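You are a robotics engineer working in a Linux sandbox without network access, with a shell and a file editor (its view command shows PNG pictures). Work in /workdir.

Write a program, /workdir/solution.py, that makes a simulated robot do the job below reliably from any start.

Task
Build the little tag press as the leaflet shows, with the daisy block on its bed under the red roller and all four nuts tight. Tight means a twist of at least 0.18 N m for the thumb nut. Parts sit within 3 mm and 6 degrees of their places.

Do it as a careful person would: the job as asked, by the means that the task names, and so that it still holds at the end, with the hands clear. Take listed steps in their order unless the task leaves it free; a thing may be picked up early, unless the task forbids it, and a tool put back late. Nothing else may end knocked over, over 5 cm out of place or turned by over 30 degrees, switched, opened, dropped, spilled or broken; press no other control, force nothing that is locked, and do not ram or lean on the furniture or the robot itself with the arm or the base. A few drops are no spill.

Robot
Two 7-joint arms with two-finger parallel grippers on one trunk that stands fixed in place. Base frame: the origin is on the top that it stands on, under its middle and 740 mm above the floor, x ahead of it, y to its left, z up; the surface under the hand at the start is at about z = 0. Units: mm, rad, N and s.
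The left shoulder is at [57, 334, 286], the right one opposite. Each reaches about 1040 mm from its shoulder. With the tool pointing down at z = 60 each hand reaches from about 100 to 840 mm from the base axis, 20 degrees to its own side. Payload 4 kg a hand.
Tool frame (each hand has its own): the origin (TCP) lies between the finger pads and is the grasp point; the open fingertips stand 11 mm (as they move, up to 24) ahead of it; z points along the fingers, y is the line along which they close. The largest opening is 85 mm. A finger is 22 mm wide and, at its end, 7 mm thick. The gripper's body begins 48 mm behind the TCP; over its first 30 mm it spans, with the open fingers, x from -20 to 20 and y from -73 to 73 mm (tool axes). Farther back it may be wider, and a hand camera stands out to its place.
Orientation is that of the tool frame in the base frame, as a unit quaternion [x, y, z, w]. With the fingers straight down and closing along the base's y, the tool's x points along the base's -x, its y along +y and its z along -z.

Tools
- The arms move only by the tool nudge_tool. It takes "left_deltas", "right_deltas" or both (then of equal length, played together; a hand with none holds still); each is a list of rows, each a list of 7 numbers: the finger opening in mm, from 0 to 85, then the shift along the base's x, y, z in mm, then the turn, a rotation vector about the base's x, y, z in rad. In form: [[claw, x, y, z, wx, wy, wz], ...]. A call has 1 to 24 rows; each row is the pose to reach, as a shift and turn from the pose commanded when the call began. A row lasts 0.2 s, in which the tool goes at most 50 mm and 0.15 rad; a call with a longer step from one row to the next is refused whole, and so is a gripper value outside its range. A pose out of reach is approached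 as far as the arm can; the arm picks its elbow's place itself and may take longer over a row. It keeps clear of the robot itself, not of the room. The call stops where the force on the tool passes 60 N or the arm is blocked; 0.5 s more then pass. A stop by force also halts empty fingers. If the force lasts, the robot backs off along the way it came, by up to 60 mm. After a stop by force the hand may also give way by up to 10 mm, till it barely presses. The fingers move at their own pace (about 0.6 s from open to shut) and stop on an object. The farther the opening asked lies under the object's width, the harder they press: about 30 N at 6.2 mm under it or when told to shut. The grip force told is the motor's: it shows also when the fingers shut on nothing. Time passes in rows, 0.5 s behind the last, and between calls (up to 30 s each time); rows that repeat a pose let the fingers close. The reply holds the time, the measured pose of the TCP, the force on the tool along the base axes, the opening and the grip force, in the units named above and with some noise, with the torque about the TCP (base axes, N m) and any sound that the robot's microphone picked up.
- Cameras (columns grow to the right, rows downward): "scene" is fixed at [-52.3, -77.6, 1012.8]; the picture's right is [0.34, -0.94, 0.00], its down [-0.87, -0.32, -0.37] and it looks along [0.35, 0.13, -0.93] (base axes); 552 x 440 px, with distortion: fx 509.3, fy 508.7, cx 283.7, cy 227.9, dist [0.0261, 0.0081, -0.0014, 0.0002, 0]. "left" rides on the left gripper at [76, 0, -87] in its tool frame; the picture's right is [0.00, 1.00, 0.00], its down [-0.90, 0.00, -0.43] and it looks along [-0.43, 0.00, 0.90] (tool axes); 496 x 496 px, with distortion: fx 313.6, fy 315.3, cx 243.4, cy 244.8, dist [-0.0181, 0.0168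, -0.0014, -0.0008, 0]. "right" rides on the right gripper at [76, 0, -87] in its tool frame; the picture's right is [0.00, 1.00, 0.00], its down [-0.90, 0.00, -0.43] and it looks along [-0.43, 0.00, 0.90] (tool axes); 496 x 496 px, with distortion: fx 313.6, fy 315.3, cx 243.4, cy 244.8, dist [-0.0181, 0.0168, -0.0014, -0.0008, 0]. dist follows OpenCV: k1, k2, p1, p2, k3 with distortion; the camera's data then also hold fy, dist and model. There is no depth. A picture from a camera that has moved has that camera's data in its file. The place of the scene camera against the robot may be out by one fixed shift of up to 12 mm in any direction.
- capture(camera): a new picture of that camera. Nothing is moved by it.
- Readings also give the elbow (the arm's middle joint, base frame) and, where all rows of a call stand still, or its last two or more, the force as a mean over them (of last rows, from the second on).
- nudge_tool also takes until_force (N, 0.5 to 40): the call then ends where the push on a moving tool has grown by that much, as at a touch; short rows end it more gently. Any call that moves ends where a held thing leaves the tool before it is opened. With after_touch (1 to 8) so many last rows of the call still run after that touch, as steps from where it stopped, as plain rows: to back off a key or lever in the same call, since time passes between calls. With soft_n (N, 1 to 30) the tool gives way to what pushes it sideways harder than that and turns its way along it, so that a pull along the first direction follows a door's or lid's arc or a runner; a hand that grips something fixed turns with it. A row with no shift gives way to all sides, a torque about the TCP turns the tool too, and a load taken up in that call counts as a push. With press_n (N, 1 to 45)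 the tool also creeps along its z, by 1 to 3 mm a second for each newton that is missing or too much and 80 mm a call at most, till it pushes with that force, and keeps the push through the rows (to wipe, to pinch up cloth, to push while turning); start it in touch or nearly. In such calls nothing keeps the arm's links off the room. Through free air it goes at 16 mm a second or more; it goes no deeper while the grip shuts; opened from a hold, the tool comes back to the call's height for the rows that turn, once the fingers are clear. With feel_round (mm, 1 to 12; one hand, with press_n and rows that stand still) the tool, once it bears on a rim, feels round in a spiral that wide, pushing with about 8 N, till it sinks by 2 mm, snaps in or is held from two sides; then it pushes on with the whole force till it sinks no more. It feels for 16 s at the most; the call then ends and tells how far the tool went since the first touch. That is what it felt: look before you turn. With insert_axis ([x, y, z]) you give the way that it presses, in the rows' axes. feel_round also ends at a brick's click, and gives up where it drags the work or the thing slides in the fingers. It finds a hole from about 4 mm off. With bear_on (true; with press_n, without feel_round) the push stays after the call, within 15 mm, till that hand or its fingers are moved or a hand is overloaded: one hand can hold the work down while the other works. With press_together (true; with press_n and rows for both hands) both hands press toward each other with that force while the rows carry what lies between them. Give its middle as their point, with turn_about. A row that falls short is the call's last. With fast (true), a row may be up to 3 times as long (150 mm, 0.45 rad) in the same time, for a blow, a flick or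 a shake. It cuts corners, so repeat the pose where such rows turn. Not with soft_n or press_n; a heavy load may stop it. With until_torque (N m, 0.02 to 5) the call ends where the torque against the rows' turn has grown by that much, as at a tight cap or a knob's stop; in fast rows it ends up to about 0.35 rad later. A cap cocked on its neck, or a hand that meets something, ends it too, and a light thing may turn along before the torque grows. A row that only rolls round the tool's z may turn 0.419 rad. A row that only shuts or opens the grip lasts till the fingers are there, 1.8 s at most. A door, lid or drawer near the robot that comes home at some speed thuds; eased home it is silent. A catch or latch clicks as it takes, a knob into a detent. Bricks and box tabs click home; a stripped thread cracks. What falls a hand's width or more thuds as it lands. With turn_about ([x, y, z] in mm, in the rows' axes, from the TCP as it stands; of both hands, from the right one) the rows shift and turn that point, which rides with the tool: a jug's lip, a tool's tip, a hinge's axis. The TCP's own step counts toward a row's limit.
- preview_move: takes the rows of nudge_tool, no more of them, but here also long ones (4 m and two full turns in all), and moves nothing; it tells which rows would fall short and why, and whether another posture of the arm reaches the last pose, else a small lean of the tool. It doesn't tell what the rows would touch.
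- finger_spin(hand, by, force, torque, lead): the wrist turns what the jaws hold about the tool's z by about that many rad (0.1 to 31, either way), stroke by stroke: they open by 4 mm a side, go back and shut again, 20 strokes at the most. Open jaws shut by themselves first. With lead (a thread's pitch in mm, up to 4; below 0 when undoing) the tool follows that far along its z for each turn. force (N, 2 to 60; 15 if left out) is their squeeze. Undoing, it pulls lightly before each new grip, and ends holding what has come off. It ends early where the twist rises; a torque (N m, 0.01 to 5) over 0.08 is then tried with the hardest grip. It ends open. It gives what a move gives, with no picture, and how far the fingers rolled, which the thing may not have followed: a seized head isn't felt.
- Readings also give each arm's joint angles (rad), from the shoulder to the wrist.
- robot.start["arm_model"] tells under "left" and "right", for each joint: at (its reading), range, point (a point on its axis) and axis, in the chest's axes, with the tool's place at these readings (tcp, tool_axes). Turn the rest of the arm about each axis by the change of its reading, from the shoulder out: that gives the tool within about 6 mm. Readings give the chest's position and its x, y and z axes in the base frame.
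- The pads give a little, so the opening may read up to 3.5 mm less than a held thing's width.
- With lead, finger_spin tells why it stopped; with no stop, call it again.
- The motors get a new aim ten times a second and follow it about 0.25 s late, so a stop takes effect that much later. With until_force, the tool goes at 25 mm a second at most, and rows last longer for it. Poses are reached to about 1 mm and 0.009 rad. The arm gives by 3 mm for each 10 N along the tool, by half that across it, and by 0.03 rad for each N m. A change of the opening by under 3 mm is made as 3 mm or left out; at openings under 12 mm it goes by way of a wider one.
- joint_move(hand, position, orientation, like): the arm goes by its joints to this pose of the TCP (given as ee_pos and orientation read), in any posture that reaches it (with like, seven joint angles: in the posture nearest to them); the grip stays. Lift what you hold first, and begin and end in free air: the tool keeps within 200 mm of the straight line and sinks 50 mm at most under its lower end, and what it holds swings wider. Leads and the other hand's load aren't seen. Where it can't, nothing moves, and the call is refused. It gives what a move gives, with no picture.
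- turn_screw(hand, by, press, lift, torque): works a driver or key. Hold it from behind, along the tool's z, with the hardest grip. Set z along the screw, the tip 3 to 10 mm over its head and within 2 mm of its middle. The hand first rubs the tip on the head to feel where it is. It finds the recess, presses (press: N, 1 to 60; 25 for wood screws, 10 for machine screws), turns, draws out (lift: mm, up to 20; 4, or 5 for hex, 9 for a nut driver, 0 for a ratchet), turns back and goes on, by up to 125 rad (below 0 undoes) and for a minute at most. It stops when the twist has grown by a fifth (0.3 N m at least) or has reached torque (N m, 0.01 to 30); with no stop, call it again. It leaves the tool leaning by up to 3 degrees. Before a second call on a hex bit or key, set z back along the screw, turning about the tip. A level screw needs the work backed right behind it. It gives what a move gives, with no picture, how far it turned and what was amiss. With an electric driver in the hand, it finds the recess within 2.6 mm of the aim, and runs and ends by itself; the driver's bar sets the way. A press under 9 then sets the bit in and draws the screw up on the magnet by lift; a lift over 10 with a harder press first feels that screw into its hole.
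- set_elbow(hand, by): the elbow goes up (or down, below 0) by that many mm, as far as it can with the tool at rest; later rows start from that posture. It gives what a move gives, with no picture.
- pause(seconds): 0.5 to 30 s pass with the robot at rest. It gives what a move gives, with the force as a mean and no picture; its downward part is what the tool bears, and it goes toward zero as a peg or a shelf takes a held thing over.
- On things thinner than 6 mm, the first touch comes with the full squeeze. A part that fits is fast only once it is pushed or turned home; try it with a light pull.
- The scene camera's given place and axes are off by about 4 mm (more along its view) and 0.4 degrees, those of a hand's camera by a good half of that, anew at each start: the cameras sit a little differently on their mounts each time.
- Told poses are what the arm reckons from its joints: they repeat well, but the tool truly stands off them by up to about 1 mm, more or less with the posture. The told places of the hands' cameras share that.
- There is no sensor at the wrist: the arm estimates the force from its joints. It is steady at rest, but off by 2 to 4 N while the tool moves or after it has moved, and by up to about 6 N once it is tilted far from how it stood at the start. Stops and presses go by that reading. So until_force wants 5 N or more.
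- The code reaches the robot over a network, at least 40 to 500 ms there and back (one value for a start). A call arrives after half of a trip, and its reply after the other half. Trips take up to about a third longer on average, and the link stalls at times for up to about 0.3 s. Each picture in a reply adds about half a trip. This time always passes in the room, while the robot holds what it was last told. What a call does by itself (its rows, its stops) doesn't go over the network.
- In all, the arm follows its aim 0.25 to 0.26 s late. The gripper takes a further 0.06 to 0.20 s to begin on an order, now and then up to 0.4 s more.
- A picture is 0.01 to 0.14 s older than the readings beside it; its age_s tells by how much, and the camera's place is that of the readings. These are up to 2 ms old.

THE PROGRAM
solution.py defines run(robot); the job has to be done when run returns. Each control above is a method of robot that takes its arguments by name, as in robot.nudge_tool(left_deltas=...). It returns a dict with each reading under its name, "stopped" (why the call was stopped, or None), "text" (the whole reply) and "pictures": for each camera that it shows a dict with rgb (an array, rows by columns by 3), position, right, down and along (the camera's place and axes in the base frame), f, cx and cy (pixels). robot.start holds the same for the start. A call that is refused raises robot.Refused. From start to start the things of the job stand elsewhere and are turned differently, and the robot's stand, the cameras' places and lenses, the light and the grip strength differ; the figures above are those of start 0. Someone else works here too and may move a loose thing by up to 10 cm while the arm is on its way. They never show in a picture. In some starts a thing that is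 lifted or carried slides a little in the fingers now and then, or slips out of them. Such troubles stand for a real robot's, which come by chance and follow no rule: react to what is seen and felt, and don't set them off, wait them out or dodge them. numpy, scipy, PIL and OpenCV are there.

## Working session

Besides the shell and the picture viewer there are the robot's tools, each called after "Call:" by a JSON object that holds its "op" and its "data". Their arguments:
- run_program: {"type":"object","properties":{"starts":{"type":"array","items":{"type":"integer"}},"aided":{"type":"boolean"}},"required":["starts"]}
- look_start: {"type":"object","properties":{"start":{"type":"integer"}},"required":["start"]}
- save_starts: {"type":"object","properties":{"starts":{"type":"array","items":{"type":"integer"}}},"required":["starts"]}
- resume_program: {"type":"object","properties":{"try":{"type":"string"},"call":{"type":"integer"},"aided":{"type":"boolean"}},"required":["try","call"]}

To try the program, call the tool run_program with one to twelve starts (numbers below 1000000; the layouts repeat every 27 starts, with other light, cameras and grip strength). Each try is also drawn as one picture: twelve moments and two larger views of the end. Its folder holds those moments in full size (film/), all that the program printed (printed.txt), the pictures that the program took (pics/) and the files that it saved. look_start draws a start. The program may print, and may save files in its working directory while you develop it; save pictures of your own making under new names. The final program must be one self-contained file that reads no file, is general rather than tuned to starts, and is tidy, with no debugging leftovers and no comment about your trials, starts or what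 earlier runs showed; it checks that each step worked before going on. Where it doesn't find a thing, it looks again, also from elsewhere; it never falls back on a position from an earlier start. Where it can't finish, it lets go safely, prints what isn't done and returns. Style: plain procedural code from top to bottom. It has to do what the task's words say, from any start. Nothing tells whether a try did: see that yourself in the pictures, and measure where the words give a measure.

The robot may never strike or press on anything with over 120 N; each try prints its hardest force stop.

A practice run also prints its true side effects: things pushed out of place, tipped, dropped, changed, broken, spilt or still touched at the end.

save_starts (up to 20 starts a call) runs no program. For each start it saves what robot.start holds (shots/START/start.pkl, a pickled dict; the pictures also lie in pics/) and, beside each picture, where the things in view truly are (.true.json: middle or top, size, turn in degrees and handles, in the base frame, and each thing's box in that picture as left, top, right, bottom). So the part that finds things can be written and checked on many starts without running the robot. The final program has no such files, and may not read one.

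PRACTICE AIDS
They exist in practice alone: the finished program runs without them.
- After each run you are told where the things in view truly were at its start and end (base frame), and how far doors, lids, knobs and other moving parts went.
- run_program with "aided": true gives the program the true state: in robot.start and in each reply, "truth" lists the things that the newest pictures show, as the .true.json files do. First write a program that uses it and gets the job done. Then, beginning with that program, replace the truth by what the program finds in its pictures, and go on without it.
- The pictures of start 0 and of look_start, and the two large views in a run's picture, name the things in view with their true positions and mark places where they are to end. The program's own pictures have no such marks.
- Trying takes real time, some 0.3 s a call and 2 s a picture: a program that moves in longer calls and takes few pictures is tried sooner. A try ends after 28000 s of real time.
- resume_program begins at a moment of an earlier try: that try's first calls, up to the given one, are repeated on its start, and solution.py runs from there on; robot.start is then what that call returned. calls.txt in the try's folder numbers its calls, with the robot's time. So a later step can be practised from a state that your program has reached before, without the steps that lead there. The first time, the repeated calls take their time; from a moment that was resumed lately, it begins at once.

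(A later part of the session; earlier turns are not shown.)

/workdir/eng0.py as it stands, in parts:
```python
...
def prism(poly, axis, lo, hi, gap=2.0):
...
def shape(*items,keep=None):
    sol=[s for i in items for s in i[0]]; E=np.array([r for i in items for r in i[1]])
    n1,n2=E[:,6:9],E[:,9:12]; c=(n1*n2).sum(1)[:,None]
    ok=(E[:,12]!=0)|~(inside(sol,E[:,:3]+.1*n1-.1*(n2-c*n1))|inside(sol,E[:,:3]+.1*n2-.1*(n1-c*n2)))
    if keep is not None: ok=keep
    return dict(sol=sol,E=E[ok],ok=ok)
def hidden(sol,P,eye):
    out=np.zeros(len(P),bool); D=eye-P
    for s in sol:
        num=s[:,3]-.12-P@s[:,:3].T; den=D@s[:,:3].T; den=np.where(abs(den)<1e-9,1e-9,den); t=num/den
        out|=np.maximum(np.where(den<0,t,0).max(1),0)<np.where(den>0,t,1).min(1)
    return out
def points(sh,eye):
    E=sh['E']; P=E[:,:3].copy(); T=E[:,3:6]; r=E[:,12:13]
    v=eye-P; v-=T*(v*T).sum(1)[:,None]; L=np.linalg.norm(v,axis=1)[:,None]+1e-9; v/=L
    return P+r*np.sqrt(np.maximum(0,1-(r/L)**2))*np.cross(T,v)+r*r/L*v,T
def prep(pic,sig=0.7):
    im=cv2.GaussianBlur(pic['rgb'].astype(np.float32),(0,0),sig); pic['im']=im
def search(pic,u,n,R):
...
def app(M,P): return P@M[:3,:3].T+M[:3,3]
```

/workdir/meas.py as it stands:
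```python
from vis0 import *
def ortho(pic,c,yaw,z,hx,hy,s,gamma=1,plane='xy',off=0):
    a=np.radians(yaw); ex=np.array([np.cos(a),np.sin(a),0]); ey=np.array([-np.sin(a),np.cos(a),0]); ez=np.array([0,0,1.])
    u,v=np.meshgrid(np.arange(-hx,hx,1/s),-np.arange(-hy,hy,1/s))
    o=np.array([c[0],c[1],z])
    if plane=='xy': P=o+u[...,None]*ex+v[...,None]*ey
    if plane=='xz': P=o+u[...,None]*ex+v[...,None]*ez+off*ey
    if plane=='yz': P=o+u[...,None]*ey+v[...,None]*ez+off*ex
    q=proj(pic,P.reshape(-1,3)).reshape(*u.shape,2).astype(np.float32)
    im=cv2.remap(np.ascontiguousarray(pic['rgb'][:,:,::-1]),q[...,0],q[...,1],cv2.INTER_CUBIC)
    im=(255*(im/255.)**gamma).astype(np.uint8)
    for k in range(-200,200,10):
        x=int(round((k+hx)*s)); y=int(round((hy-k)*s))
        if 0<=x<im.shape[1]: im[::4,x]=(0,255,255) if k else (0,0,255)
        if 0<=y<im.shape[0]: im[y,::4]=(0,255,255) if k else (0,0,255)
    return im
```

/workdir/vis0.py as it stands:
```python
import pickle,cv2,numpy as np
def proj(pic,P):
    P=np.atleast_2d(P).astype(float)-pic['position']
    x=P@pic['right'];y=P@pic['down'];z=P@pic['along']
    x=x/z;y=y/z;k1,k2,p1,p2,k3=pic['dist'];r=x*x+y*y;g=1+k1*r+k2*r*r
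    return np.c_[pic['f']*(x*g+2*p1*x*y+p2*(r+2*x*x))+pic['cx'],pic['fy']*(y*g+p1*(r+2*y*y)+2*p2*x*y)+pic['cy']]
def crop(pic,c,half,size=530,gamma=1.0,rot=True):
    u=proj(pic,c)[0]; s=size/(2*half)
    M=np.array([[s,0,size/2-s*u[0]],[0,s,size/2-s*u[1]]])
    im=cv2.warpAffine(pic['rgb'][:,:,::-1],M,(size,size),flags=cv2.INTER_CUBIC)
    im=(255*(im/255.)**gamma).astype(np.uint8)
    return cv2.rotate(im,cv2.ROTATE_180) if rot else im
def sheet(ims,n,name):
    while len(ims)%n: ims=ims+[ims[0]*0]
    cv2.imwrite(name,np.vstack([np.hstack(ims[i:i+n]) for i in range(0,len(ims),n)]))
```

Call:
{"op": "run_program", "data": {"starts": [7]}}

```text
start 7: the program ran to its end; ended at 67 s after 60 calls; force stops 0; side effects: none; picture: runs/006_start7/film.png
truly, at the start (base frame, mm): tag press base middle [309.0, 67.0, 69.0], turned 1.0 degrees; side frame middle [504.0, 351.0, 50.0], turned -150.0 degrees; bearing block middle [188.0, 279.0, 25.0], turned -47.0 degrees; pressure block middle [321.0, 181.0, 9.0], turned -92.0 degrees; bridge bar middle [388.0, 171.0, 5.0], turned -6.0 degrees; side frame middle [196.0, -329.0, 50.0], turned -38.0 degrees; bearing block middle [501.0, -216.0, 25.0], turned -162.0 degrees; pressure block middle [514.0, -368.0, 9.0], turned -180.0 degrees; bridge bar middle [120.0, -105.0, 5.0], turned -2.0 degrees; steel roller middle [309.0, 390.0, 21.0], turned -71.0 degrees; rubber roller middle [286.0, 454.0, 22.0], turned -71.0 degrees; press bed middle [404.0, -335.0, 7.0], turned -90.0 degrees; daisy relief block middle [200.0, -454.0, 9.0], turned -65.0 degrees; thumb nut middle [163.0, -169.0, 8.0], turned -98.0 degrees; thumb nut middle [214.0, -42.0, 8.0], turned -11.0 degrees; thumb nut middle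 [196.0, -94.0, 8.0], turned 171.0 degrees
truly, at the end (base frame, mm): tag press base middle [309.0, 67.0, 69.0], turned 1.0 degrees; side frame middle [504.0, 351.0, 50.0], turned -150.0 degrees; bearing block middle [188.0, 279.0, 25.0], turned -47.0 degrees; pressure block middle [321.0, 181.0, 9.0], turned -92.0 degrees; bridge bar middle [388.0, 171.0, 5.0], turned -6.0 degrees; side frame middle [196.0, -329.0, 50.0], turned -38.0 degrees; bearing block middle [501.0, -216.0, 25.0], turned -162.0 degrees; pressure block middle [514.0, -368.0, 9.0], turned -180.0 degrees; bridge bar middle [120.0, -105.0, 5.0], turned -2.0 degrees; steel roller middle [309.0, 390.0, 21.0], turned -71.0 degrees; rubber roller middle [286.0, 454.0, 22.0], turned -71.0 degrees; press bed middle [404.0, -335.0, 7.0], turned -90.0 degrees; daisy relief block middle [200.0, -454.0, 9.0], turned -65.0 degrees; thumb nut middle [163.0, -169.0, 8.0], turned -98.0 degrees; thumb nut middle [214.0, -42.0, 8.0], turned -11.0 degrees; thumb nut middle [196.0, -94.0, 8.0], turned 171.0 degrees
jm left [450.    16.17 489.67] [449.7  16.3 489.8] [0.059, 0.201, -0.08, 1.525, -1.026, 1.372, -1.503] 16.6
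jm left [450, 280, 400] [449.8 279.7 400.1] [1.054, 0.368, 1.393, 1.381, -0.365, 1.681, -2.859] 37.9
(0, 0, 0) [0.  0.1 0.1] [0. 0. 0.] [-0.2, -0.3, -0.2] 50.9
(0, 0, 0) [0.  0.1 0.1] [0. 0. 0.] [-0.1, -0.4, -0.2] 51.6
(0.3, 0, 0) [1.  0.3 0. ] [0. 0. 0.] [-0.6, 0.1, -0.1] 52.4
(0.3, 0, 0) [0.6 0.3 0.1] [0. 0. 0.] [-0.9, 0.3, -0.2] 53.2
(0.3, 0, 0) [0.3 0.2 0. ] [0. 0. 0.] [-0.7, 0.4, -0.3] 54.0
(0.3, 0, 0) [0.  0.2 0. ] [0. 0. 0.] [-0.8, 0.3, -0.1] 54.8
(-0.3, 0, 0) [0.3 0.2 0. ] [0. 0. 0.] [-0.8, 0.3, -0.3] 55.6
(-0.3, 0, 0) [0.6 0.2 0. ] [0. 0. 0.] [-0.8, 0.2, -0.2] 56.4
(-0.3, 0, 0) [0.9 0.2 0. ] [0. 0. 0.] [-0.8, 0.3, -0.2] 57.1
(-0.3, 0, 0) [1.2 0.2 0. ] [0. 0. 0.] [-0.8, 0.2, -0.2] 57.9
(-1, 0, 0) [ 0.5  0.3 -0.2] [0. 0. 0.] [-0.4, -0.4, -0.1] 58.7
(0, 1, 0) [ 0.5  0.6 -0.3] [0. 0. 0.] [0.2, -1.4, -0.1] 59.5
(0, -1, 0) [ 0.6  0.2 -0.1] [0. 0. 0.] [1.4, -0.7, 0.4] 60.3
(0, 0, -10) [ 0.7  0.3 -0.1] [ 0.01 -0.01 -1.83] [0.5, 0.0, 0.5] 61.1
(0, 0, -10) [ 0.7  0.  -0.1] [ 0.01 -0.01 -1.83] [-0.1, -0.3, -0.1] 61.9
(0, 0, -30) [ 0.6  0.2 -0.4] [0. 0. 0.] [0.6, -1.3, 0.2] 62.6
(0, 0, -30) [ 0.4  0.2 -0.5] [0. 0. 0.] [-0.1, -1.2, 0.3] 63.4
(0, 0, 40) [0.3 0.4 0.1] [ 0.8  -1.83  0.01] [0.4, 0.0, -1.2] 64.2
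(0, 0, 40) [0.7 0.3 0.2] [ 1.58 -3.65  6.31] [0.1, -0.8, -0.3] 65.0
(0, 0, 0) [ 0.7  0.2 -0.4] [ 0.78 -1.82  6.3 ] [0.2, -0.8, -0.1] 65.8
(5, 0, 0) [ 0.3  0.8 -0.6] [ 0.78 -1.82  6.3 ] [0.3, -1.0, -0.9] 66.6
(-5, 0, 0) [ 1.   0.8 -0.4] [ 0.78 -1.82  6.3 ] [1.2, 0.5, -0.4] 67.4
```

```bash
cd /workdir; python3 -c "
from meas import *
P=pickle.load(open('runs/006_start7/rob.pkl','rb'))
s=2.0
a=[]
for i in (0,1,7,11):
    p=P[i]['R'][0]; print(p,P[i]['r']['right_opening'])
    a.append(ortho(P[i],p,0,p[2]+90,100,130,s,.55,'xz',0))
print([ (P[i]['r']['right_opening'],P[i]['r']['right_gripper_force']) for i in range(1,13,2)])
b=[cv2.resize(P[i]['rgb'][:,:,::-1],(400,400)) for i in (13,14,15,16)]
c=[cv2.resize((255*(P[i]['rgb'][250:,:,::-1]/255)**.6).astype(np.uint8),(400,198)) for i in (2,6,8,12)]
cv2.imwrite('v/a.png',np.vstack([np.hstack(a),np.hstack(b),np.hstack(c)]))
"
```

```text
[ 449.7 -150.   399.7] 85.0
[ 448.7 -149.3  398.7] 85.0
[ 448.7 -149.3  398.6] 30.1
[ 448.7 -149.4  398.5] 0.0
[(85.0, 0.0), (73.8, 0.0), (56.0, 0.1), (30.1, 0.0), (16.1, 0.0), (0.0, 29.2)]
```

View /workdir/v/a.png

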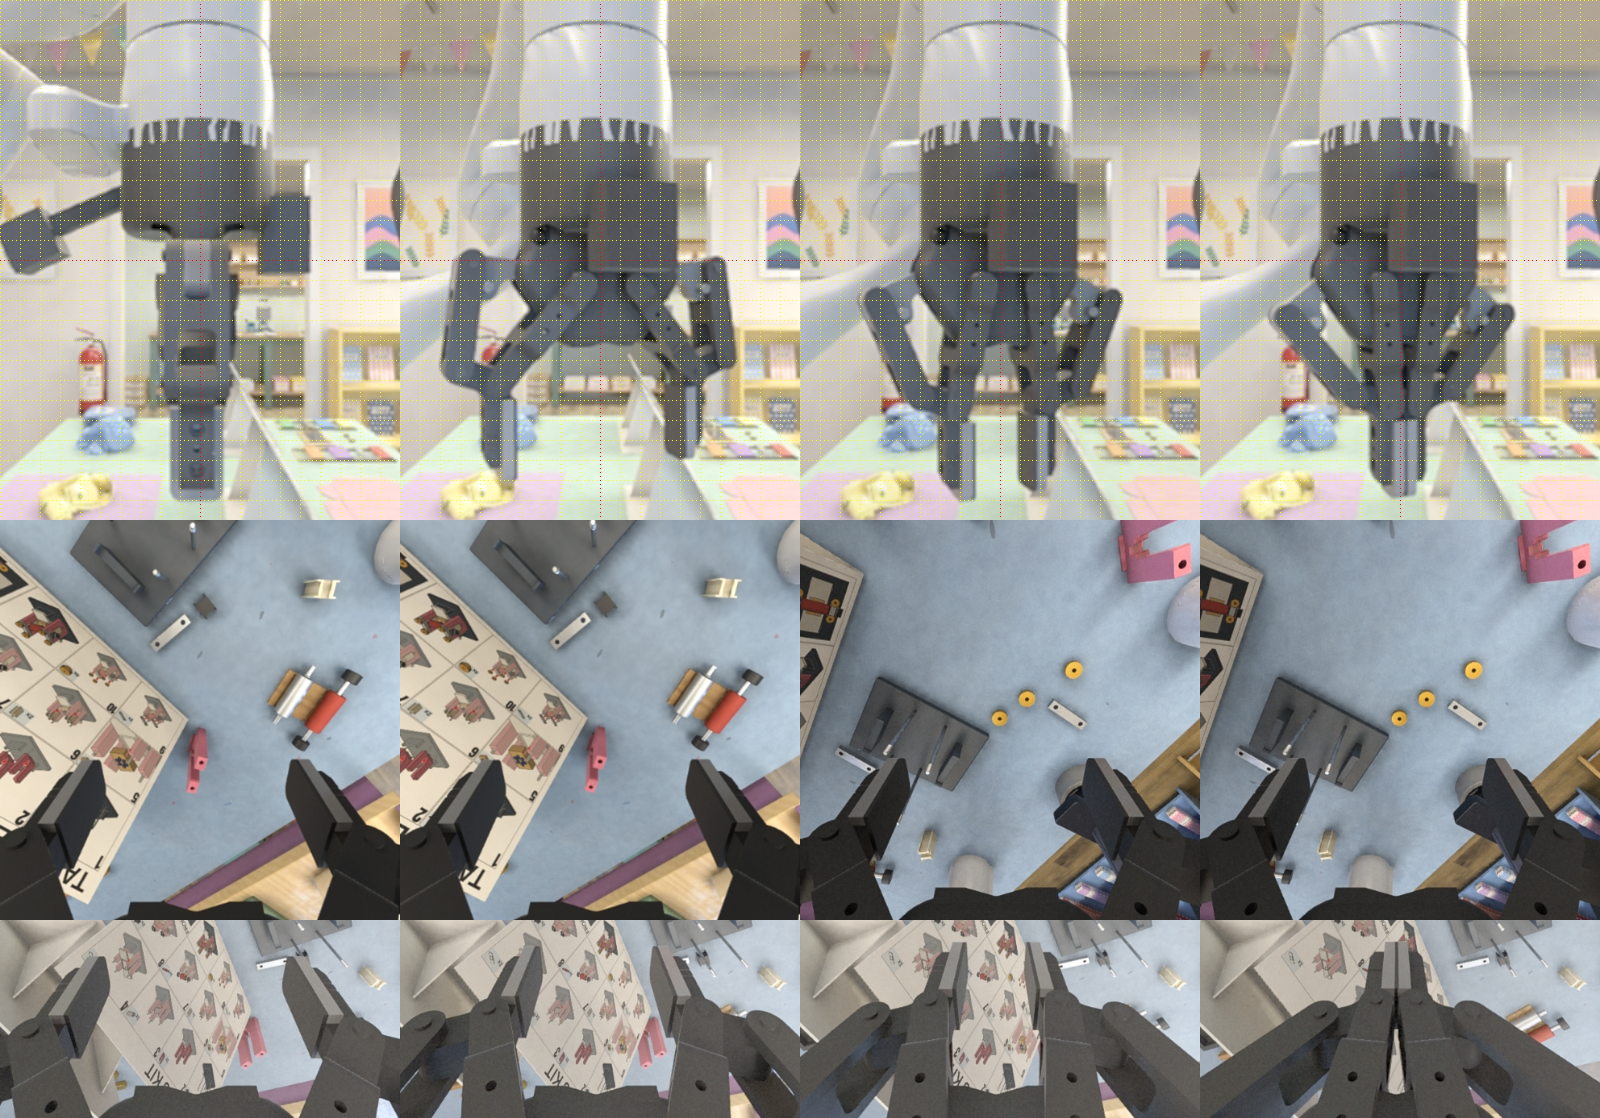

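```bash
cd /workdir; python3 -c "
import pickle,numpy as np
P=pickle.load(open('runs/006_start7/rob.pkl','rb'))
for i in (1,13,14,15,16):
    r=P[i]['r']; print(i,{k:v for k,v in r.items() if k not in('text','chest position','chest axes') and 'force' not in k and 'torque' not in k and 'elbow' not in k and 'opening' not in k})
"; sed -n 1,40p runs/006_start7/calls.txt | tr '\n' ';'
```

```text
1 {'stopped': None, 't': 21.1, 'left_ee_pos': [449.7, 16.2, 489.8], 'left_orientation': [0.618, 0.614, -0.346, 0.348], 'left_joint angles': [0.059, 0.201, -0.08, 1.525, -1.026, 1.372, -1.503], 'right_ee_pos': [448.7, -149.3, 398.7], 'right_orientation': [-0.562, 0.827, 0.0, 0.004], 'right_joint angles': [-0.227, 0.883, -1.918, 1.222, 0.967, 2.047, 3.063], "right joints allow a turn about the tool's z of": [6.283, 0.0]}
13 {'stopped': None, 't': 40.8, 'left_ee_pos': [373.5, 215.4, 348.7], 'left_orientation': [-0.389, 0.921, -0.002, -0.001], 'left_joint angles': [1.236, 0.976, 2.269, 1.693, -0.799, 2.053, -3.065], 'left hand out of reach, approached as far as the arm can': 'row 1 (row 1: joint 6, 7 at its end (1 is at the shoulder); short by 8.0 mm and 0.122 rad)', 'right_ee_pos': [449.8, -350.1, 400.3], 'right_orientation': [-0.001, 1.0, 0.0, 0.001], 'right_joint angles': [-0.876, 0.696, -1.756, 1.332, 0.723, 1.869, 2.466], "left joints allow a turn about the tool's z of": [6.283, 0.0]}
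14 {'stopped': None, 't': 41.7, 'left_ee_pos': [372.4, 217.4, 347.6], 'left_orientation': [-0.393, 0.919, -0.003, 0.004], 'left_joint angles': [1.239, 0.977, 2.279, 1.707, -0.798, 2.044, -3.063], 'left hand out of reach, approached as far as the arm can': 'row 1 (row 1: joint 6, 7 at its end (1 is at the shoulder); short by 5.0 mm and 0.105 rad)', 'right_ee_pos': [449.8, -350.1, 400.3], 'right_orientation': [-0.001, 1.0, 0.0, 0.001], 'right_joint angles': [-0.876, 0.696, -1.756, 1.332, 0.723, 1.869, 2.466], "left joints allow a turn about the tool's z of": [6.283, 0.0]}
15 {'stopped': None, 't': 47.5, 'left_ee_pos': [372.7, 222.1, 346.5], 'left_orientation': [-0.401, 0.916, -0.003, 0.003], 'left_joint angles': [1.23, 0.977, 2.279, 1.714, -0.794, 2.04, -3.065], 'right_ee_pos': [273.9, -126.3, 299.2], 'right_orientation': [0.875, -0.483, -0.001, 0.0], 'right_joint angles': [0.003, 1.159, -2.302, 1.874, 0.878, 2.053, 3.06], 'right hand out of reach, approached as far as the arm can': 'row 6 (row 6: joint 6, 7 at its end (1 is at the shoulder); short by 7.0 mm and 0.14 rad)', "right joints allow a turn about the tool's z of": [6.283, 0.0]}
16 {'stopped': None, 't': 48.4, 'left_ee_pos': [372.7, 222.0, 346.6], 'left_orientation': [-0.401, 0.916, -0.003, 0.003], 'left_joint angles': [1.23, 0.977, 2.279, 1.714, -0.794, 2.04, -3.065], 'right_ee_pos': [273.2, -126.8, 299.1], 'right_orientation': [0.875, -0.483, -0.001, 0.0], 'right_joint angles': [0.002, 1.157, -2.302, 1.878, 0.876, 2.049, 3.058], 'right hand out of reach, approached as far as the arm can': 'row 1 (row 1: joint 6, 7 at its end (1 is at the shoulder); short by 25.0 mm and 0.122 rad)', "right joints allow a turn about the tool's z of": [6.283, 0.0]}
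1 1.6 s nudge_tool;2 3.4 s nudge_tool;3 16.6 s joint_move;4 16.7 s capture;5 19.5 s nudge_tool;6 21.1 s nudge_tool;7 21.2 s capture;8 21.3 s capture;9 22.9 s nudge_tool;10 23.0 s capture;11 23.1 s capture;12 24.7 s nudge_tool;13 24.8 s capture;14 24.9 s capture;15 26.7 s nudge_tool;16 26.8 s capture;17 26.9 s capture;18 28.6 s nudge_tool;19 28.6 s capture;20 28.8 s capture;21 30.4 s nudge_tool;22 30.4 s capture;23 30.6 s capture;24 33.2 s nudge_tool;25 37.9 s joint_move;26 40.0 s nudge_tool;27 40.8 s nudge_tool;28 40.8 s capture;29 41.7 s nudge_tool;30 41.8 s capture;31 42.6 s nudge_tool;32 45.8 s nudge_tool;33 47.5 s nudge_tool;34 47.6 s capture;35 48.4 s nudge_tool;36 48.5 s capture;37 49.3 s nudge_tool;38 50.1 s nudge_tool;39 50.9 s nudge_tool;40 51.6 s nudge_tool;
```

```bash
cd /workdir
python3 -c "
import pickle,numpy as np,cv2
from scipy.spatial.transform import Rotation as Rot
np.set_printoptions(suppress=True,precision=4,linewidth=200)
for h in('left','right'):
  o=[]
  for i in range(40):
    d=pickle.load(open(f'shots/{i}/start.pkl','rb'));p=d['pictures'][h]
    R=Rot.from_quat(d[h+'_orientation']).as_matrix()
    o.append(np.r_[R.T@(p['position']-d[h+'_ee_pos']),R.T@p['along'],R.T@p['right'],p['cx'],p['cy'],p['fy'],p['dist'][0]])
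  o=np.array(o);print(o.mean(0),'\n',o.std(0))
ims=[]
for i in range(12):
    d=pickle.load(open(f'shots/{i}/start.pkl','rb'));p=d['pictures']['left']
    im=(255*(p['rgb'][280:420,30:160,::-1]/255)**.6).astype(np.uint8);im=cv2.resize(im,None,fx=2,fy=2,interpolation=cv2.INTER_CUBIC);im[32,::3]=(0,255,255);im[::3,212]=(0,255,255);ims.append(im)
cv2.imwrite('v/a.png',np.vstack([np.hstack(ims[:6]),np.hstack(ims[6:])]))
P=pickle.load(open('runs/005_start0/parts.pkl','rb'))
o=np.array([np.r_[p['tool'][1].T@(p['position']-p['tool'][0]),p['tool'][1].T@p['along']] for p in P]);print(o[:17].mean(0),o[:17].std(0),o[17:].mean(0),o[17:].std(0))
"
```

```text
[ 75.7817  -0.1417 -85.9919  -0.4304   0.       0.9026   0.0001   1.       0.     243.4    244.8    315.3     -0.0181] 
 [0.5032 0.6092 0.2076 0.0011 0.0009 0.0005 0.001  0.     0.0009 0.     0.     0.     0.    ]
[ 75.6876   0.0683 -86.4667  -0.4304  -0.0001   0.9027  -0.0001   1.       0.0001 243.4    244.8    315.3     -0.0181] 
 [0.3499 0.3651 0.2488 0.001  0.001  0.0005 0.0012 0.     0.001  0.     0.     0.     0.    ]
[ 76.2353  -0.1232 -86.4218  -0.4316   0.001    0.9021] [0.3013 0.322  0.2277 0.0011 0.0012 0.0005] [ 75.6528  -0.2006 -86.6561  -0.4301  -0.0006   0.9028] [0.3053 0.2097 0.1406 0.0008 0.0006 0.0004]
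```

View /workdir/v/a.png

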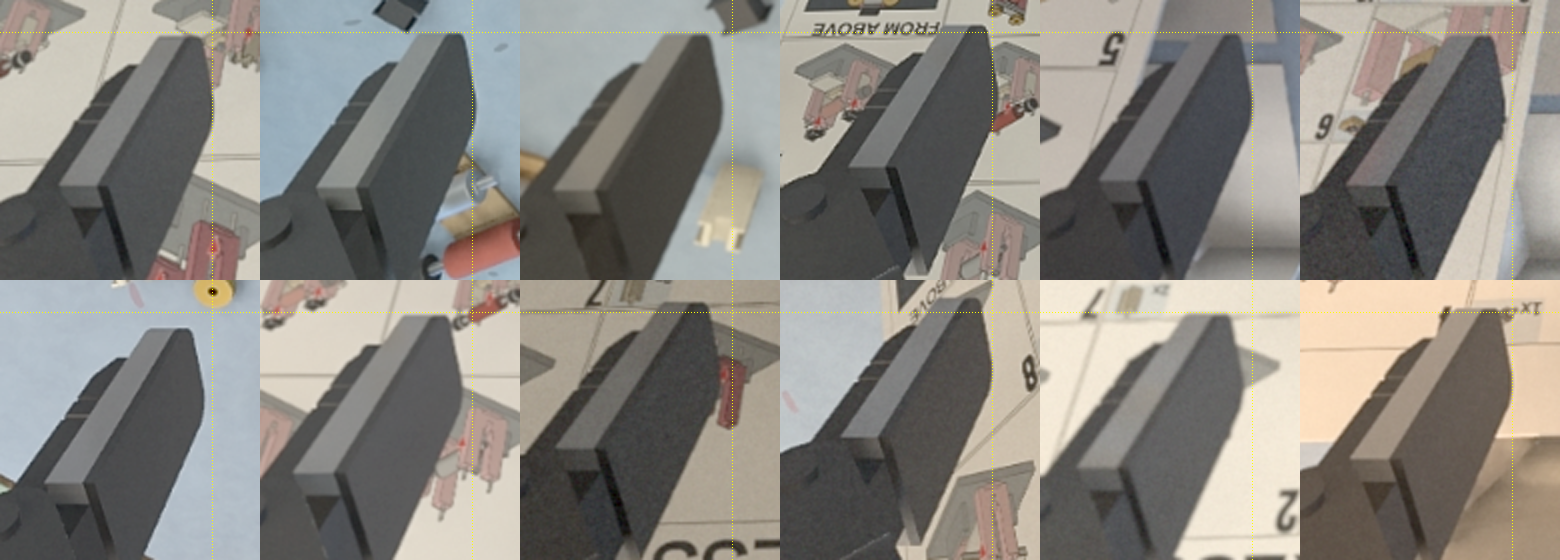

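```bash
cd /workdir; cat > d3.py <<'E'
import pickle
from eng0 import *
from meas import *
np.set_printoptions(suppress=True,precision=3,linewidth=200)
d=pickle.load(open('shots/0/start.pkl','rb'))
for h in('left','right'):
    m=d['arm_model'][h];M=np.eye(4)
    for i in range(7):
        a=np.array(m['axis'][i]);p=np.array(m['point'][i])
        print(h,i,M[:3,:3]@a,app(M,p))
        T=np.eye(4);T[:3,:3]=Rot.from_rotvec(-a*m['at'][i]).as_matrix();T[:3,3]=p-T[:3,:3]@p;M=M@T
    print(app(M,np.array(m['tcp'])),(M[:3,:3]@np.array(m['tool_axes']).T).T.tolist().__repr__()[:0],(M[:3,:3]@np.array(m['tool_axes']).T).round(2).tolist())
a=[]
for i in (19,21,23,20):
    p=pickle.load(open(f'shots/{i}/start.pkl','rb'))['pictures']['scene']
    im=ortho(p,(0,0),0,200,200,220,1,.7,'xz',0); a.append(im)
for i in (0,13,18,7):
    p=pickle.load(open(f'shots/{i}/start.pkl','rb'))['pictures']['scene']
    im=ortho(p,(0,0),0,90,133.3,146.6,1.5,.7); a.append(cv2.resize(im,(400,440)))
cv2.imwrite('v/a.png',np.vstack([np.hstack(a[:4]),np.hstack(a[4:])]))
E
sed -i 's/for k in range(-200,200,10)/for k in range(-400,400,10 if s>=2 else 50)/' meas.py; python3 d3.py
```

```text
left 0 [ 0.  0. -1.] [  60.   330.  -128.3]
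left 1 [-0.  1.  0.] [ 60.017 335.341   0.   ]
left 2 [0. 0. 1.] [ 59.941 341.761 210.394]
left 3 [-0.  1.  0.] [ 59.966 335.434 420.796]
left 4 [ 0. -0.  1.] [ 59.973 329.042 629.214]
left 5 [-0.  1.  0.] [ 60.012 328.834 735.233]
left 6 [ 0. -0.  1.] [ 60.089 328.676 902.733]
[  60.098  328.711 1044.733]  [[-1.0, 0.0, 0.0], [-0.0, -1.0, -0.0], [0.0, -0.0, 1.0]]
right 0 [0. 0. 1.] [  60.  -330.  -128.3]
right 1 [-0.  1.  0.] [  60.017 -335.408    0.   ]
right 2 [-0.  0. -1.] [  59.973 -341.777  210.384]
right 3 [ 0.  1. -0.] [  59.996 -335.432  420.815]
right 4 [-0. -0. -1.] [  60.051 -329.035  629.308]
right 5 [-0.  1. -0.] [  60.076 -328.875  735.177]
right 6 [ 0. -0. -1.] [  60.066 -328.632  902.577]
[  60.118 -328.612 1044.677]  [[-1.0, 0.0, -0.0], [-0.0, -1.0, 0.0], [-0.0, 0.0, 1.0]]
```

View /workdir/v/a.png

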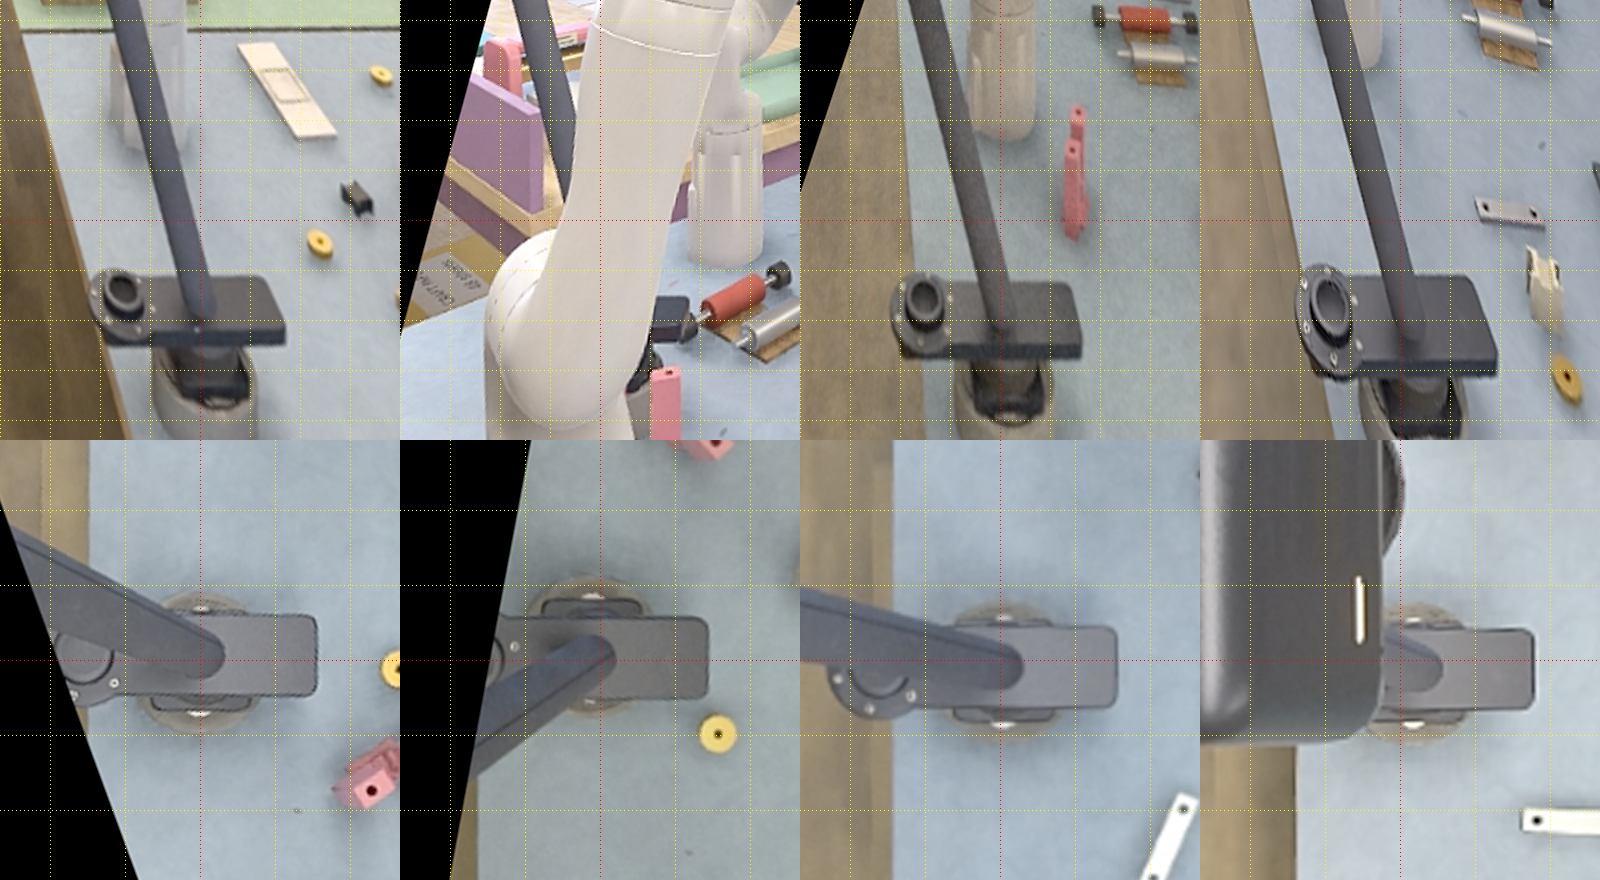

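```bash
cd /workdir
cat > d4.py <<'E'
import pickle
from eng0 import *
from vis0 import sheet
np.set_printoptions(suppress=True,precision=2,linewidth=200)
def pads(d):
    hx,y0,y1,z0,z1,c=d
    o=[]
    for a in(-1,1):
        lo,hi=sorted((a*y0,a*y1))
        o.append(prism([(-hx,z0),(hx,z0),(hx,z1-c),(hx-c,z1),(-hx+c,z1),(-hx,z1-c)],1,lo,hi,1.))
    return o
pics=[]
for i in range(40):
    D=pickle.load(open(f'shots/{i}/start.pkl','rb'))
    for h in('left','right'):
        p=D['pictures'][h];prep(p);p.update(position=np.array([75.8,0,-86.3]),right=np.array([0,1.,0]),along=np.array([-.4304,0,.9026]),down=np.array([-.9026,0,-.4304]),op=D[h+'_opening']);pics.append(p)
d=np.array([11,42.5,49.5,-26.5,11,1.5]);t=np.zeros((80,3))
for it,R in enumerate([12,10,8,6,4,3,3,2,2,2,2]):
    sh=shape(*pads(d));shs=[shape(*pads(d+1e-6*e),keep=sh['ok']) for e in np.eye(6)]
    P,T=points(sh,pics[0]['position']);v=~hidden(sh['sol'],P,pics[0]['position'])&((P[:,2]>-12)|(P[:,0]>10))&(P[:,2]>d[3]+.1);P=P[v];T=T[v]
    H=np.zeros((246,246));g=np.zeros(246);dr=[]
    for i,p in enumerate(pics):
        u=proj(p,P+t[i]);tt=proj(p,P+t[i]+.1*T)-u;tt/=np.linalg.norm(tt,axis=1)[:,None];n=tt[:,::-1]*[-1,1]
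        s,gg=search(p,u,n,R);w=np.minimum(gg/15,1)/np.sqrt(1+(s/(R*.3))**2)
        J=np.zeros((len(u),246))
        if R<5:
          for j in range(6): J[:,j]=((proj(p,shs[j]['E'][v,:3]+t[i])-u)*n).sum(1)/1e-6
        for j in range(3): J[:,6+3*i+j]=((proj(p,P+t[i]+1e-4*np.eye(3)[j])-u)*n).sum(1)/1e-4
        J*=w[:,None];H+=J.T@J;g+=J.T@(s*w);dr.append((u,s,gg))
    H[6:,6:]+=np.eye(240)*.05;g[6:]-=.05*t.ravel();H[:6,:6]+=np.eye(6)*10;H[1,1]+=1e6
    x=np.linalg.solve(H,g);d+=x[:6];t+=x[6:].reshape(-1,3)
print(d,t[::2].mean(0),t[1::2].mean(0),t.std(0),abs(t).max(0),np.linalg.norm(t,axis=1).round(1),[p['op'] for p in pics[:10]])
ims=[]
for p,(u,s,gg) in list(zip(pics,dr))[:8]:
    im=cv2.resize((255*(p['rgb'][280:410,40:170,::-1]/255)**.6).astype(np.uint8),None,fx=3,fy=3,interpolation=cv2.INTER_CUBIC)
    for q,ss,g in zip((u-[40,280]+.5)*3-.5,s,gg): cv2.circle(im,(int(q[0]*16),int(q[1]*16)),14,(0,255,0) if g>0 and abs(ss)<.5 else (0,0,255),-1,cv2.LINE_AA,4)
    ims.append(im)
sheet(ims,4,'v/a.png')
E
python3 d4.py
```

```text
[ 12.01  42.5   47.43 -26.5   11.35   5.52] [ 1.75 -0.18 -0.61] [ 1.21 -0.08  0.73] [1.63 0.98 2.52] [4.37 2.2  6.47] [0.6 1.9 4.2 4.1 5.2 3.5 2.3 2.6 0.5 3.5 1.5 5.7 2.6 4.4 5.1 1.1 4.  4.1 3.7 3.4 3.9 3.1 3.9 3.4 3.4 5.8 4.  3.2 6.3 3.5 4.3 3.2 1.2 2.6 2.6 2.4 1.3 2.9 2.4 2.6 5.5 1.3 2.3 2.9 2.9 3.1 3.  3.6 3.1
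 1.4 2.5 1.7 6.  4.4 3.4 1.1 2.3 4.  2.7 1.4 3.8 3.5 3.4 7.2 1.3 4.8 5.1 3.4 4.7 3.  3.  2.9 2.9 2.6 2.1 2.5 2.6 5.2 3.2 1.5] [85.3, 85.3, 85.1, 85.1, 85.1, 85.1, 85.3, 85.3, 85.0, 85.0]
```

View /workdir/v/a.png

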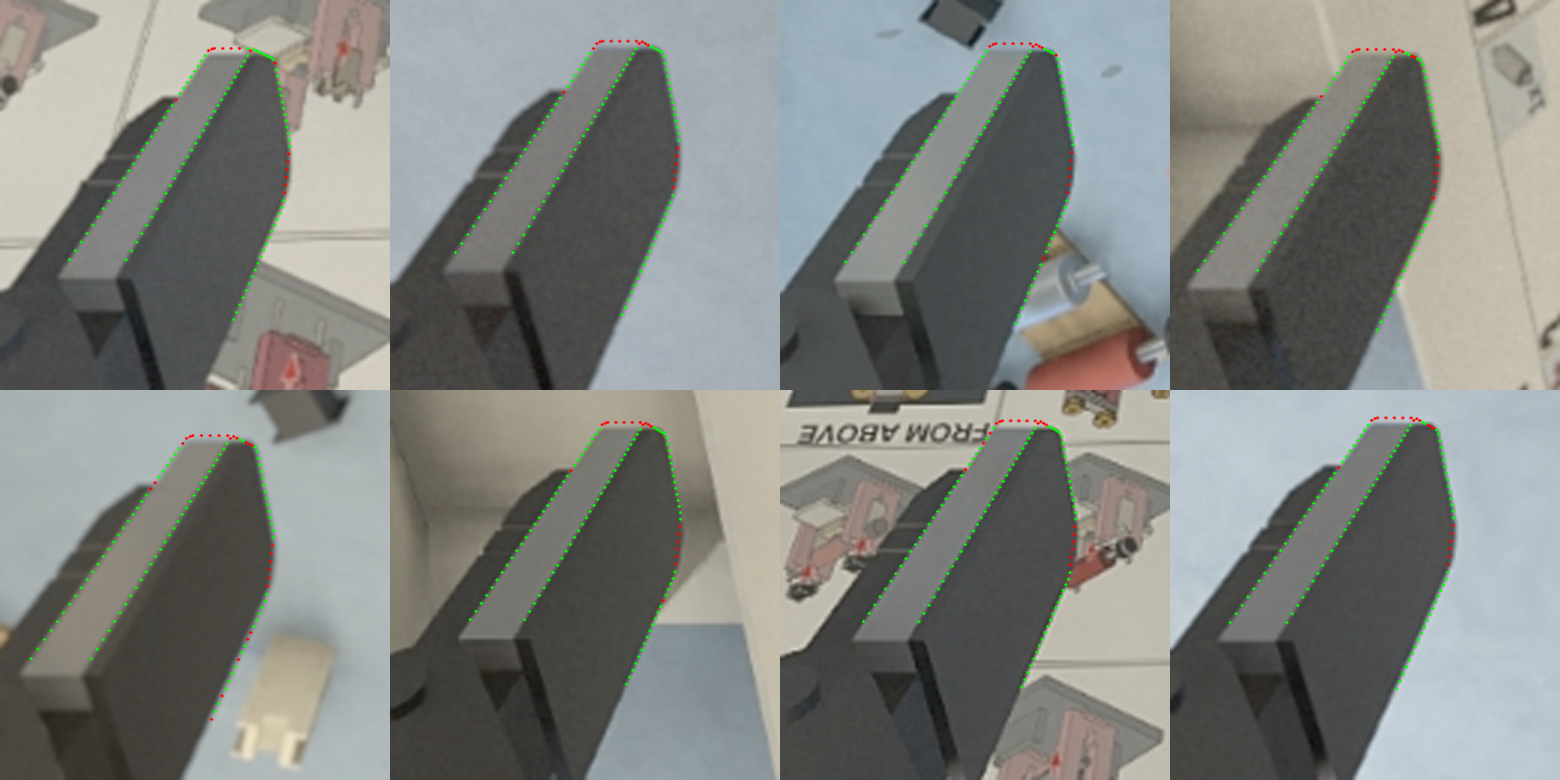

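```bash
cd /workdir; cat > d4.py <<'E'
import pickle
from eng0 import *
from vis0 import sheet
np.set_printoptions(suppress=True,precision=2,linewidth=200)
def pads(d):
    yo,ys,zt,zr,zi,xf=d
    segs=[((11,yo,-23),(11,yo,3),12),((11,ys,-23),(11,ys,3),12),((9.5,45,zt),(9.5,48,zt),8),((11,45,zr),(11,48.3,zr),6),((-4,42.5,zi),(4,42.5,zi),10),((xf,42.5,-10),(xf,42.5,2),10)]
    P=[];T=[]
    for a in(-1,1):
        for p,q,n in segs:
            p=np.array(p)*[1,a,1];q=np.array(q)*[1,a,1];P+=list(np.linspace(p,q,n));T+=[(q-p)/np.linalg.norm(q-p)]*n
    return np.array(P),np.array(T)
pics=[]
for i in range(40):
    D=pickle.load(open(f'shots/{i}/start.pkl','rb'))
    for h in('left','right'):
        p=D['pictures'][h];prep(p);p.update(position=np.array([75.8,0,-86.3]),right=np.array([0,1.,0]),along=np.array([-.4304,0,.9026]),down=np.array([-.9026,0,-.4304]),op=D[h+'_opening']);pics.append(p)
d=np.array([49.,43.7,9,-26.5,11,-11]);t=np.zeros((80,3))
g3=np.stack(np.meshgrid(*[np.arange(-4,4.1,.5)]*3),-1).reshape(-1,3)
for rep in range(2):
  P,T=pads(d)
  for i,p in enumerate(pics):
    u=proj(p,P);tt=proj(p,P+.1*T)-u;tt/=np.linalg.norm(tt,axis=1)[:,None];n=tt[:,::-1]*[-1,1]
    U=proj(p,(P[None]+g3[:,None]).reshape(-1,3)).reshape(len(g3),-1,2)
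    f=lambda q:cv2.remap(p['im'],q[...,0].astype('f4'),q[...,1].astype('f4'),1)
    sc=np.sqrt(np.linalg.norm(f(U+n)-f(U-n),axis=2)).mean(1);t[i]=g3[sc.argmax()]
  for it,R in enumerate([3,3,2,2,2,2]):
    P,T=pads(d)
    H=np.zeros((246,246));g=np.zeros(246);dr=[]
    for i,p in enumerate(pics):
        u=proj(p,P+t[i]);tt=proj(p,P+t[i]+.1*T)-u;tt/=np.linalg.norm(tt,axis=1)[:,None];n=tt[:,::-1]*[-1,1]
        s,gg=search(p,u,n,R);w=np.minimum(gg/15,1)/np.sqrt(1+(s/(R*.3))**2)
        J=np.zeros((len(u),246))
        for j in range(6): J[:,j]=((proj(p,pads(d+1e-4*np.eye(6)[j])[0]+t[i])-u)*n).sum(1)/1e-4
        for j in range(3): J[:,6+3*i+j]=((proj(p,P+t[i]+1e-4*np.eye(3)[j])-u)*n).sum(1)/1e-4
        J*=w[:,None];H+=J.T@J;g+=J.T@(s*w);dr.append((u,s,gg))
    C=np.c_[np.zeros((3,6)),np.tile(np.eye(3),80)]*[[10],[0],[10]];H+=C.T@C+np.eye(246)*.1;g-=C.T@(C[:,6:]@t.ravel())
    x=np.linalg.solve(H,g);d+=x[:6];t+=x[6:].reshape(-1,3)
  print(d,t[::2].mean(0),t[1::2].mean(0),t.std(0),abs(t).max(0))
print(np.linalg.norm(t,axis=1).round(1),np.array([np.median(abs(s)) for u,s,g in dr]))
E
python3 d4.py
```

```text
[ 49.5   44.37  10.61 -25.68  11.11 -10.27] [ 0.34 -0.14 -0.74] [-0.34 -0.06  0.74] [1.73 1.1  2.46] [6.3  2.43 5.96]
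[ 49.52  44.39  10.61 -25.7   11.06 -10.23] [ 0.31 -0.14 -0.69] [-0.31 -0.1   0.69] [1.63 1.13 2.42] [3.55 2.91 5.85]
[1.5 0.9 3.3 3.2 4.1 4.3 2.4 1.2 1.6 2.1 2.2 4.6 3.9 3.7 4.  1.6 2.6 2.9 3.3 3.7 2.8 1.5 2.5 3.3 1.9 4.8 3.5 2.2 6.1 3.  2.8 1.6 2.4 2.  2.1 3.1 1.5 1.4 1.8 2.2 6.2 0.6 2.9 1.3 1.2 4.4 1.3 4.3 4.1
 0.5 4.7 1.7 3.5 5.1 2.9 5.  5.7 5.  2.  1.3 2.5 2.4 1.9 4.4 2.2 5.9 3.7 2.4 3.7 2.  1.4 2.  1.6 4.1 2.2 1.5 1.7 4.  1.7 2.8] [0.07 0.08 0.17 0.1  0.12 0.11 0.15 0.1  0.19 0.07 0.22 0.93 0.18 0.1  0.31 0.06 0.08 0.13 0.14 0.11 0.15 0.07 0.12 0.17 0.08 0.13 0.12 0.08 0.24 0.07 0.19 0.12 0.1  0.16 0.08 0.21 0.14 0.14 0.17
 0.1  0.11 0.11 0.2  0.2  0.28 0.13 0.08 0.19 0.07 0.08 0.09 0.25 0.26 0.29 0.1  0.17 0.15 0.06 0.08 0.1  0.11 0.13 0.31 0.86 0.1  0.11 0.12 0.08 0.25 0.17 0.13 0.14 0.16 0.08 0.13 0.1  0.17 0.06
 0.06 0.19]
```

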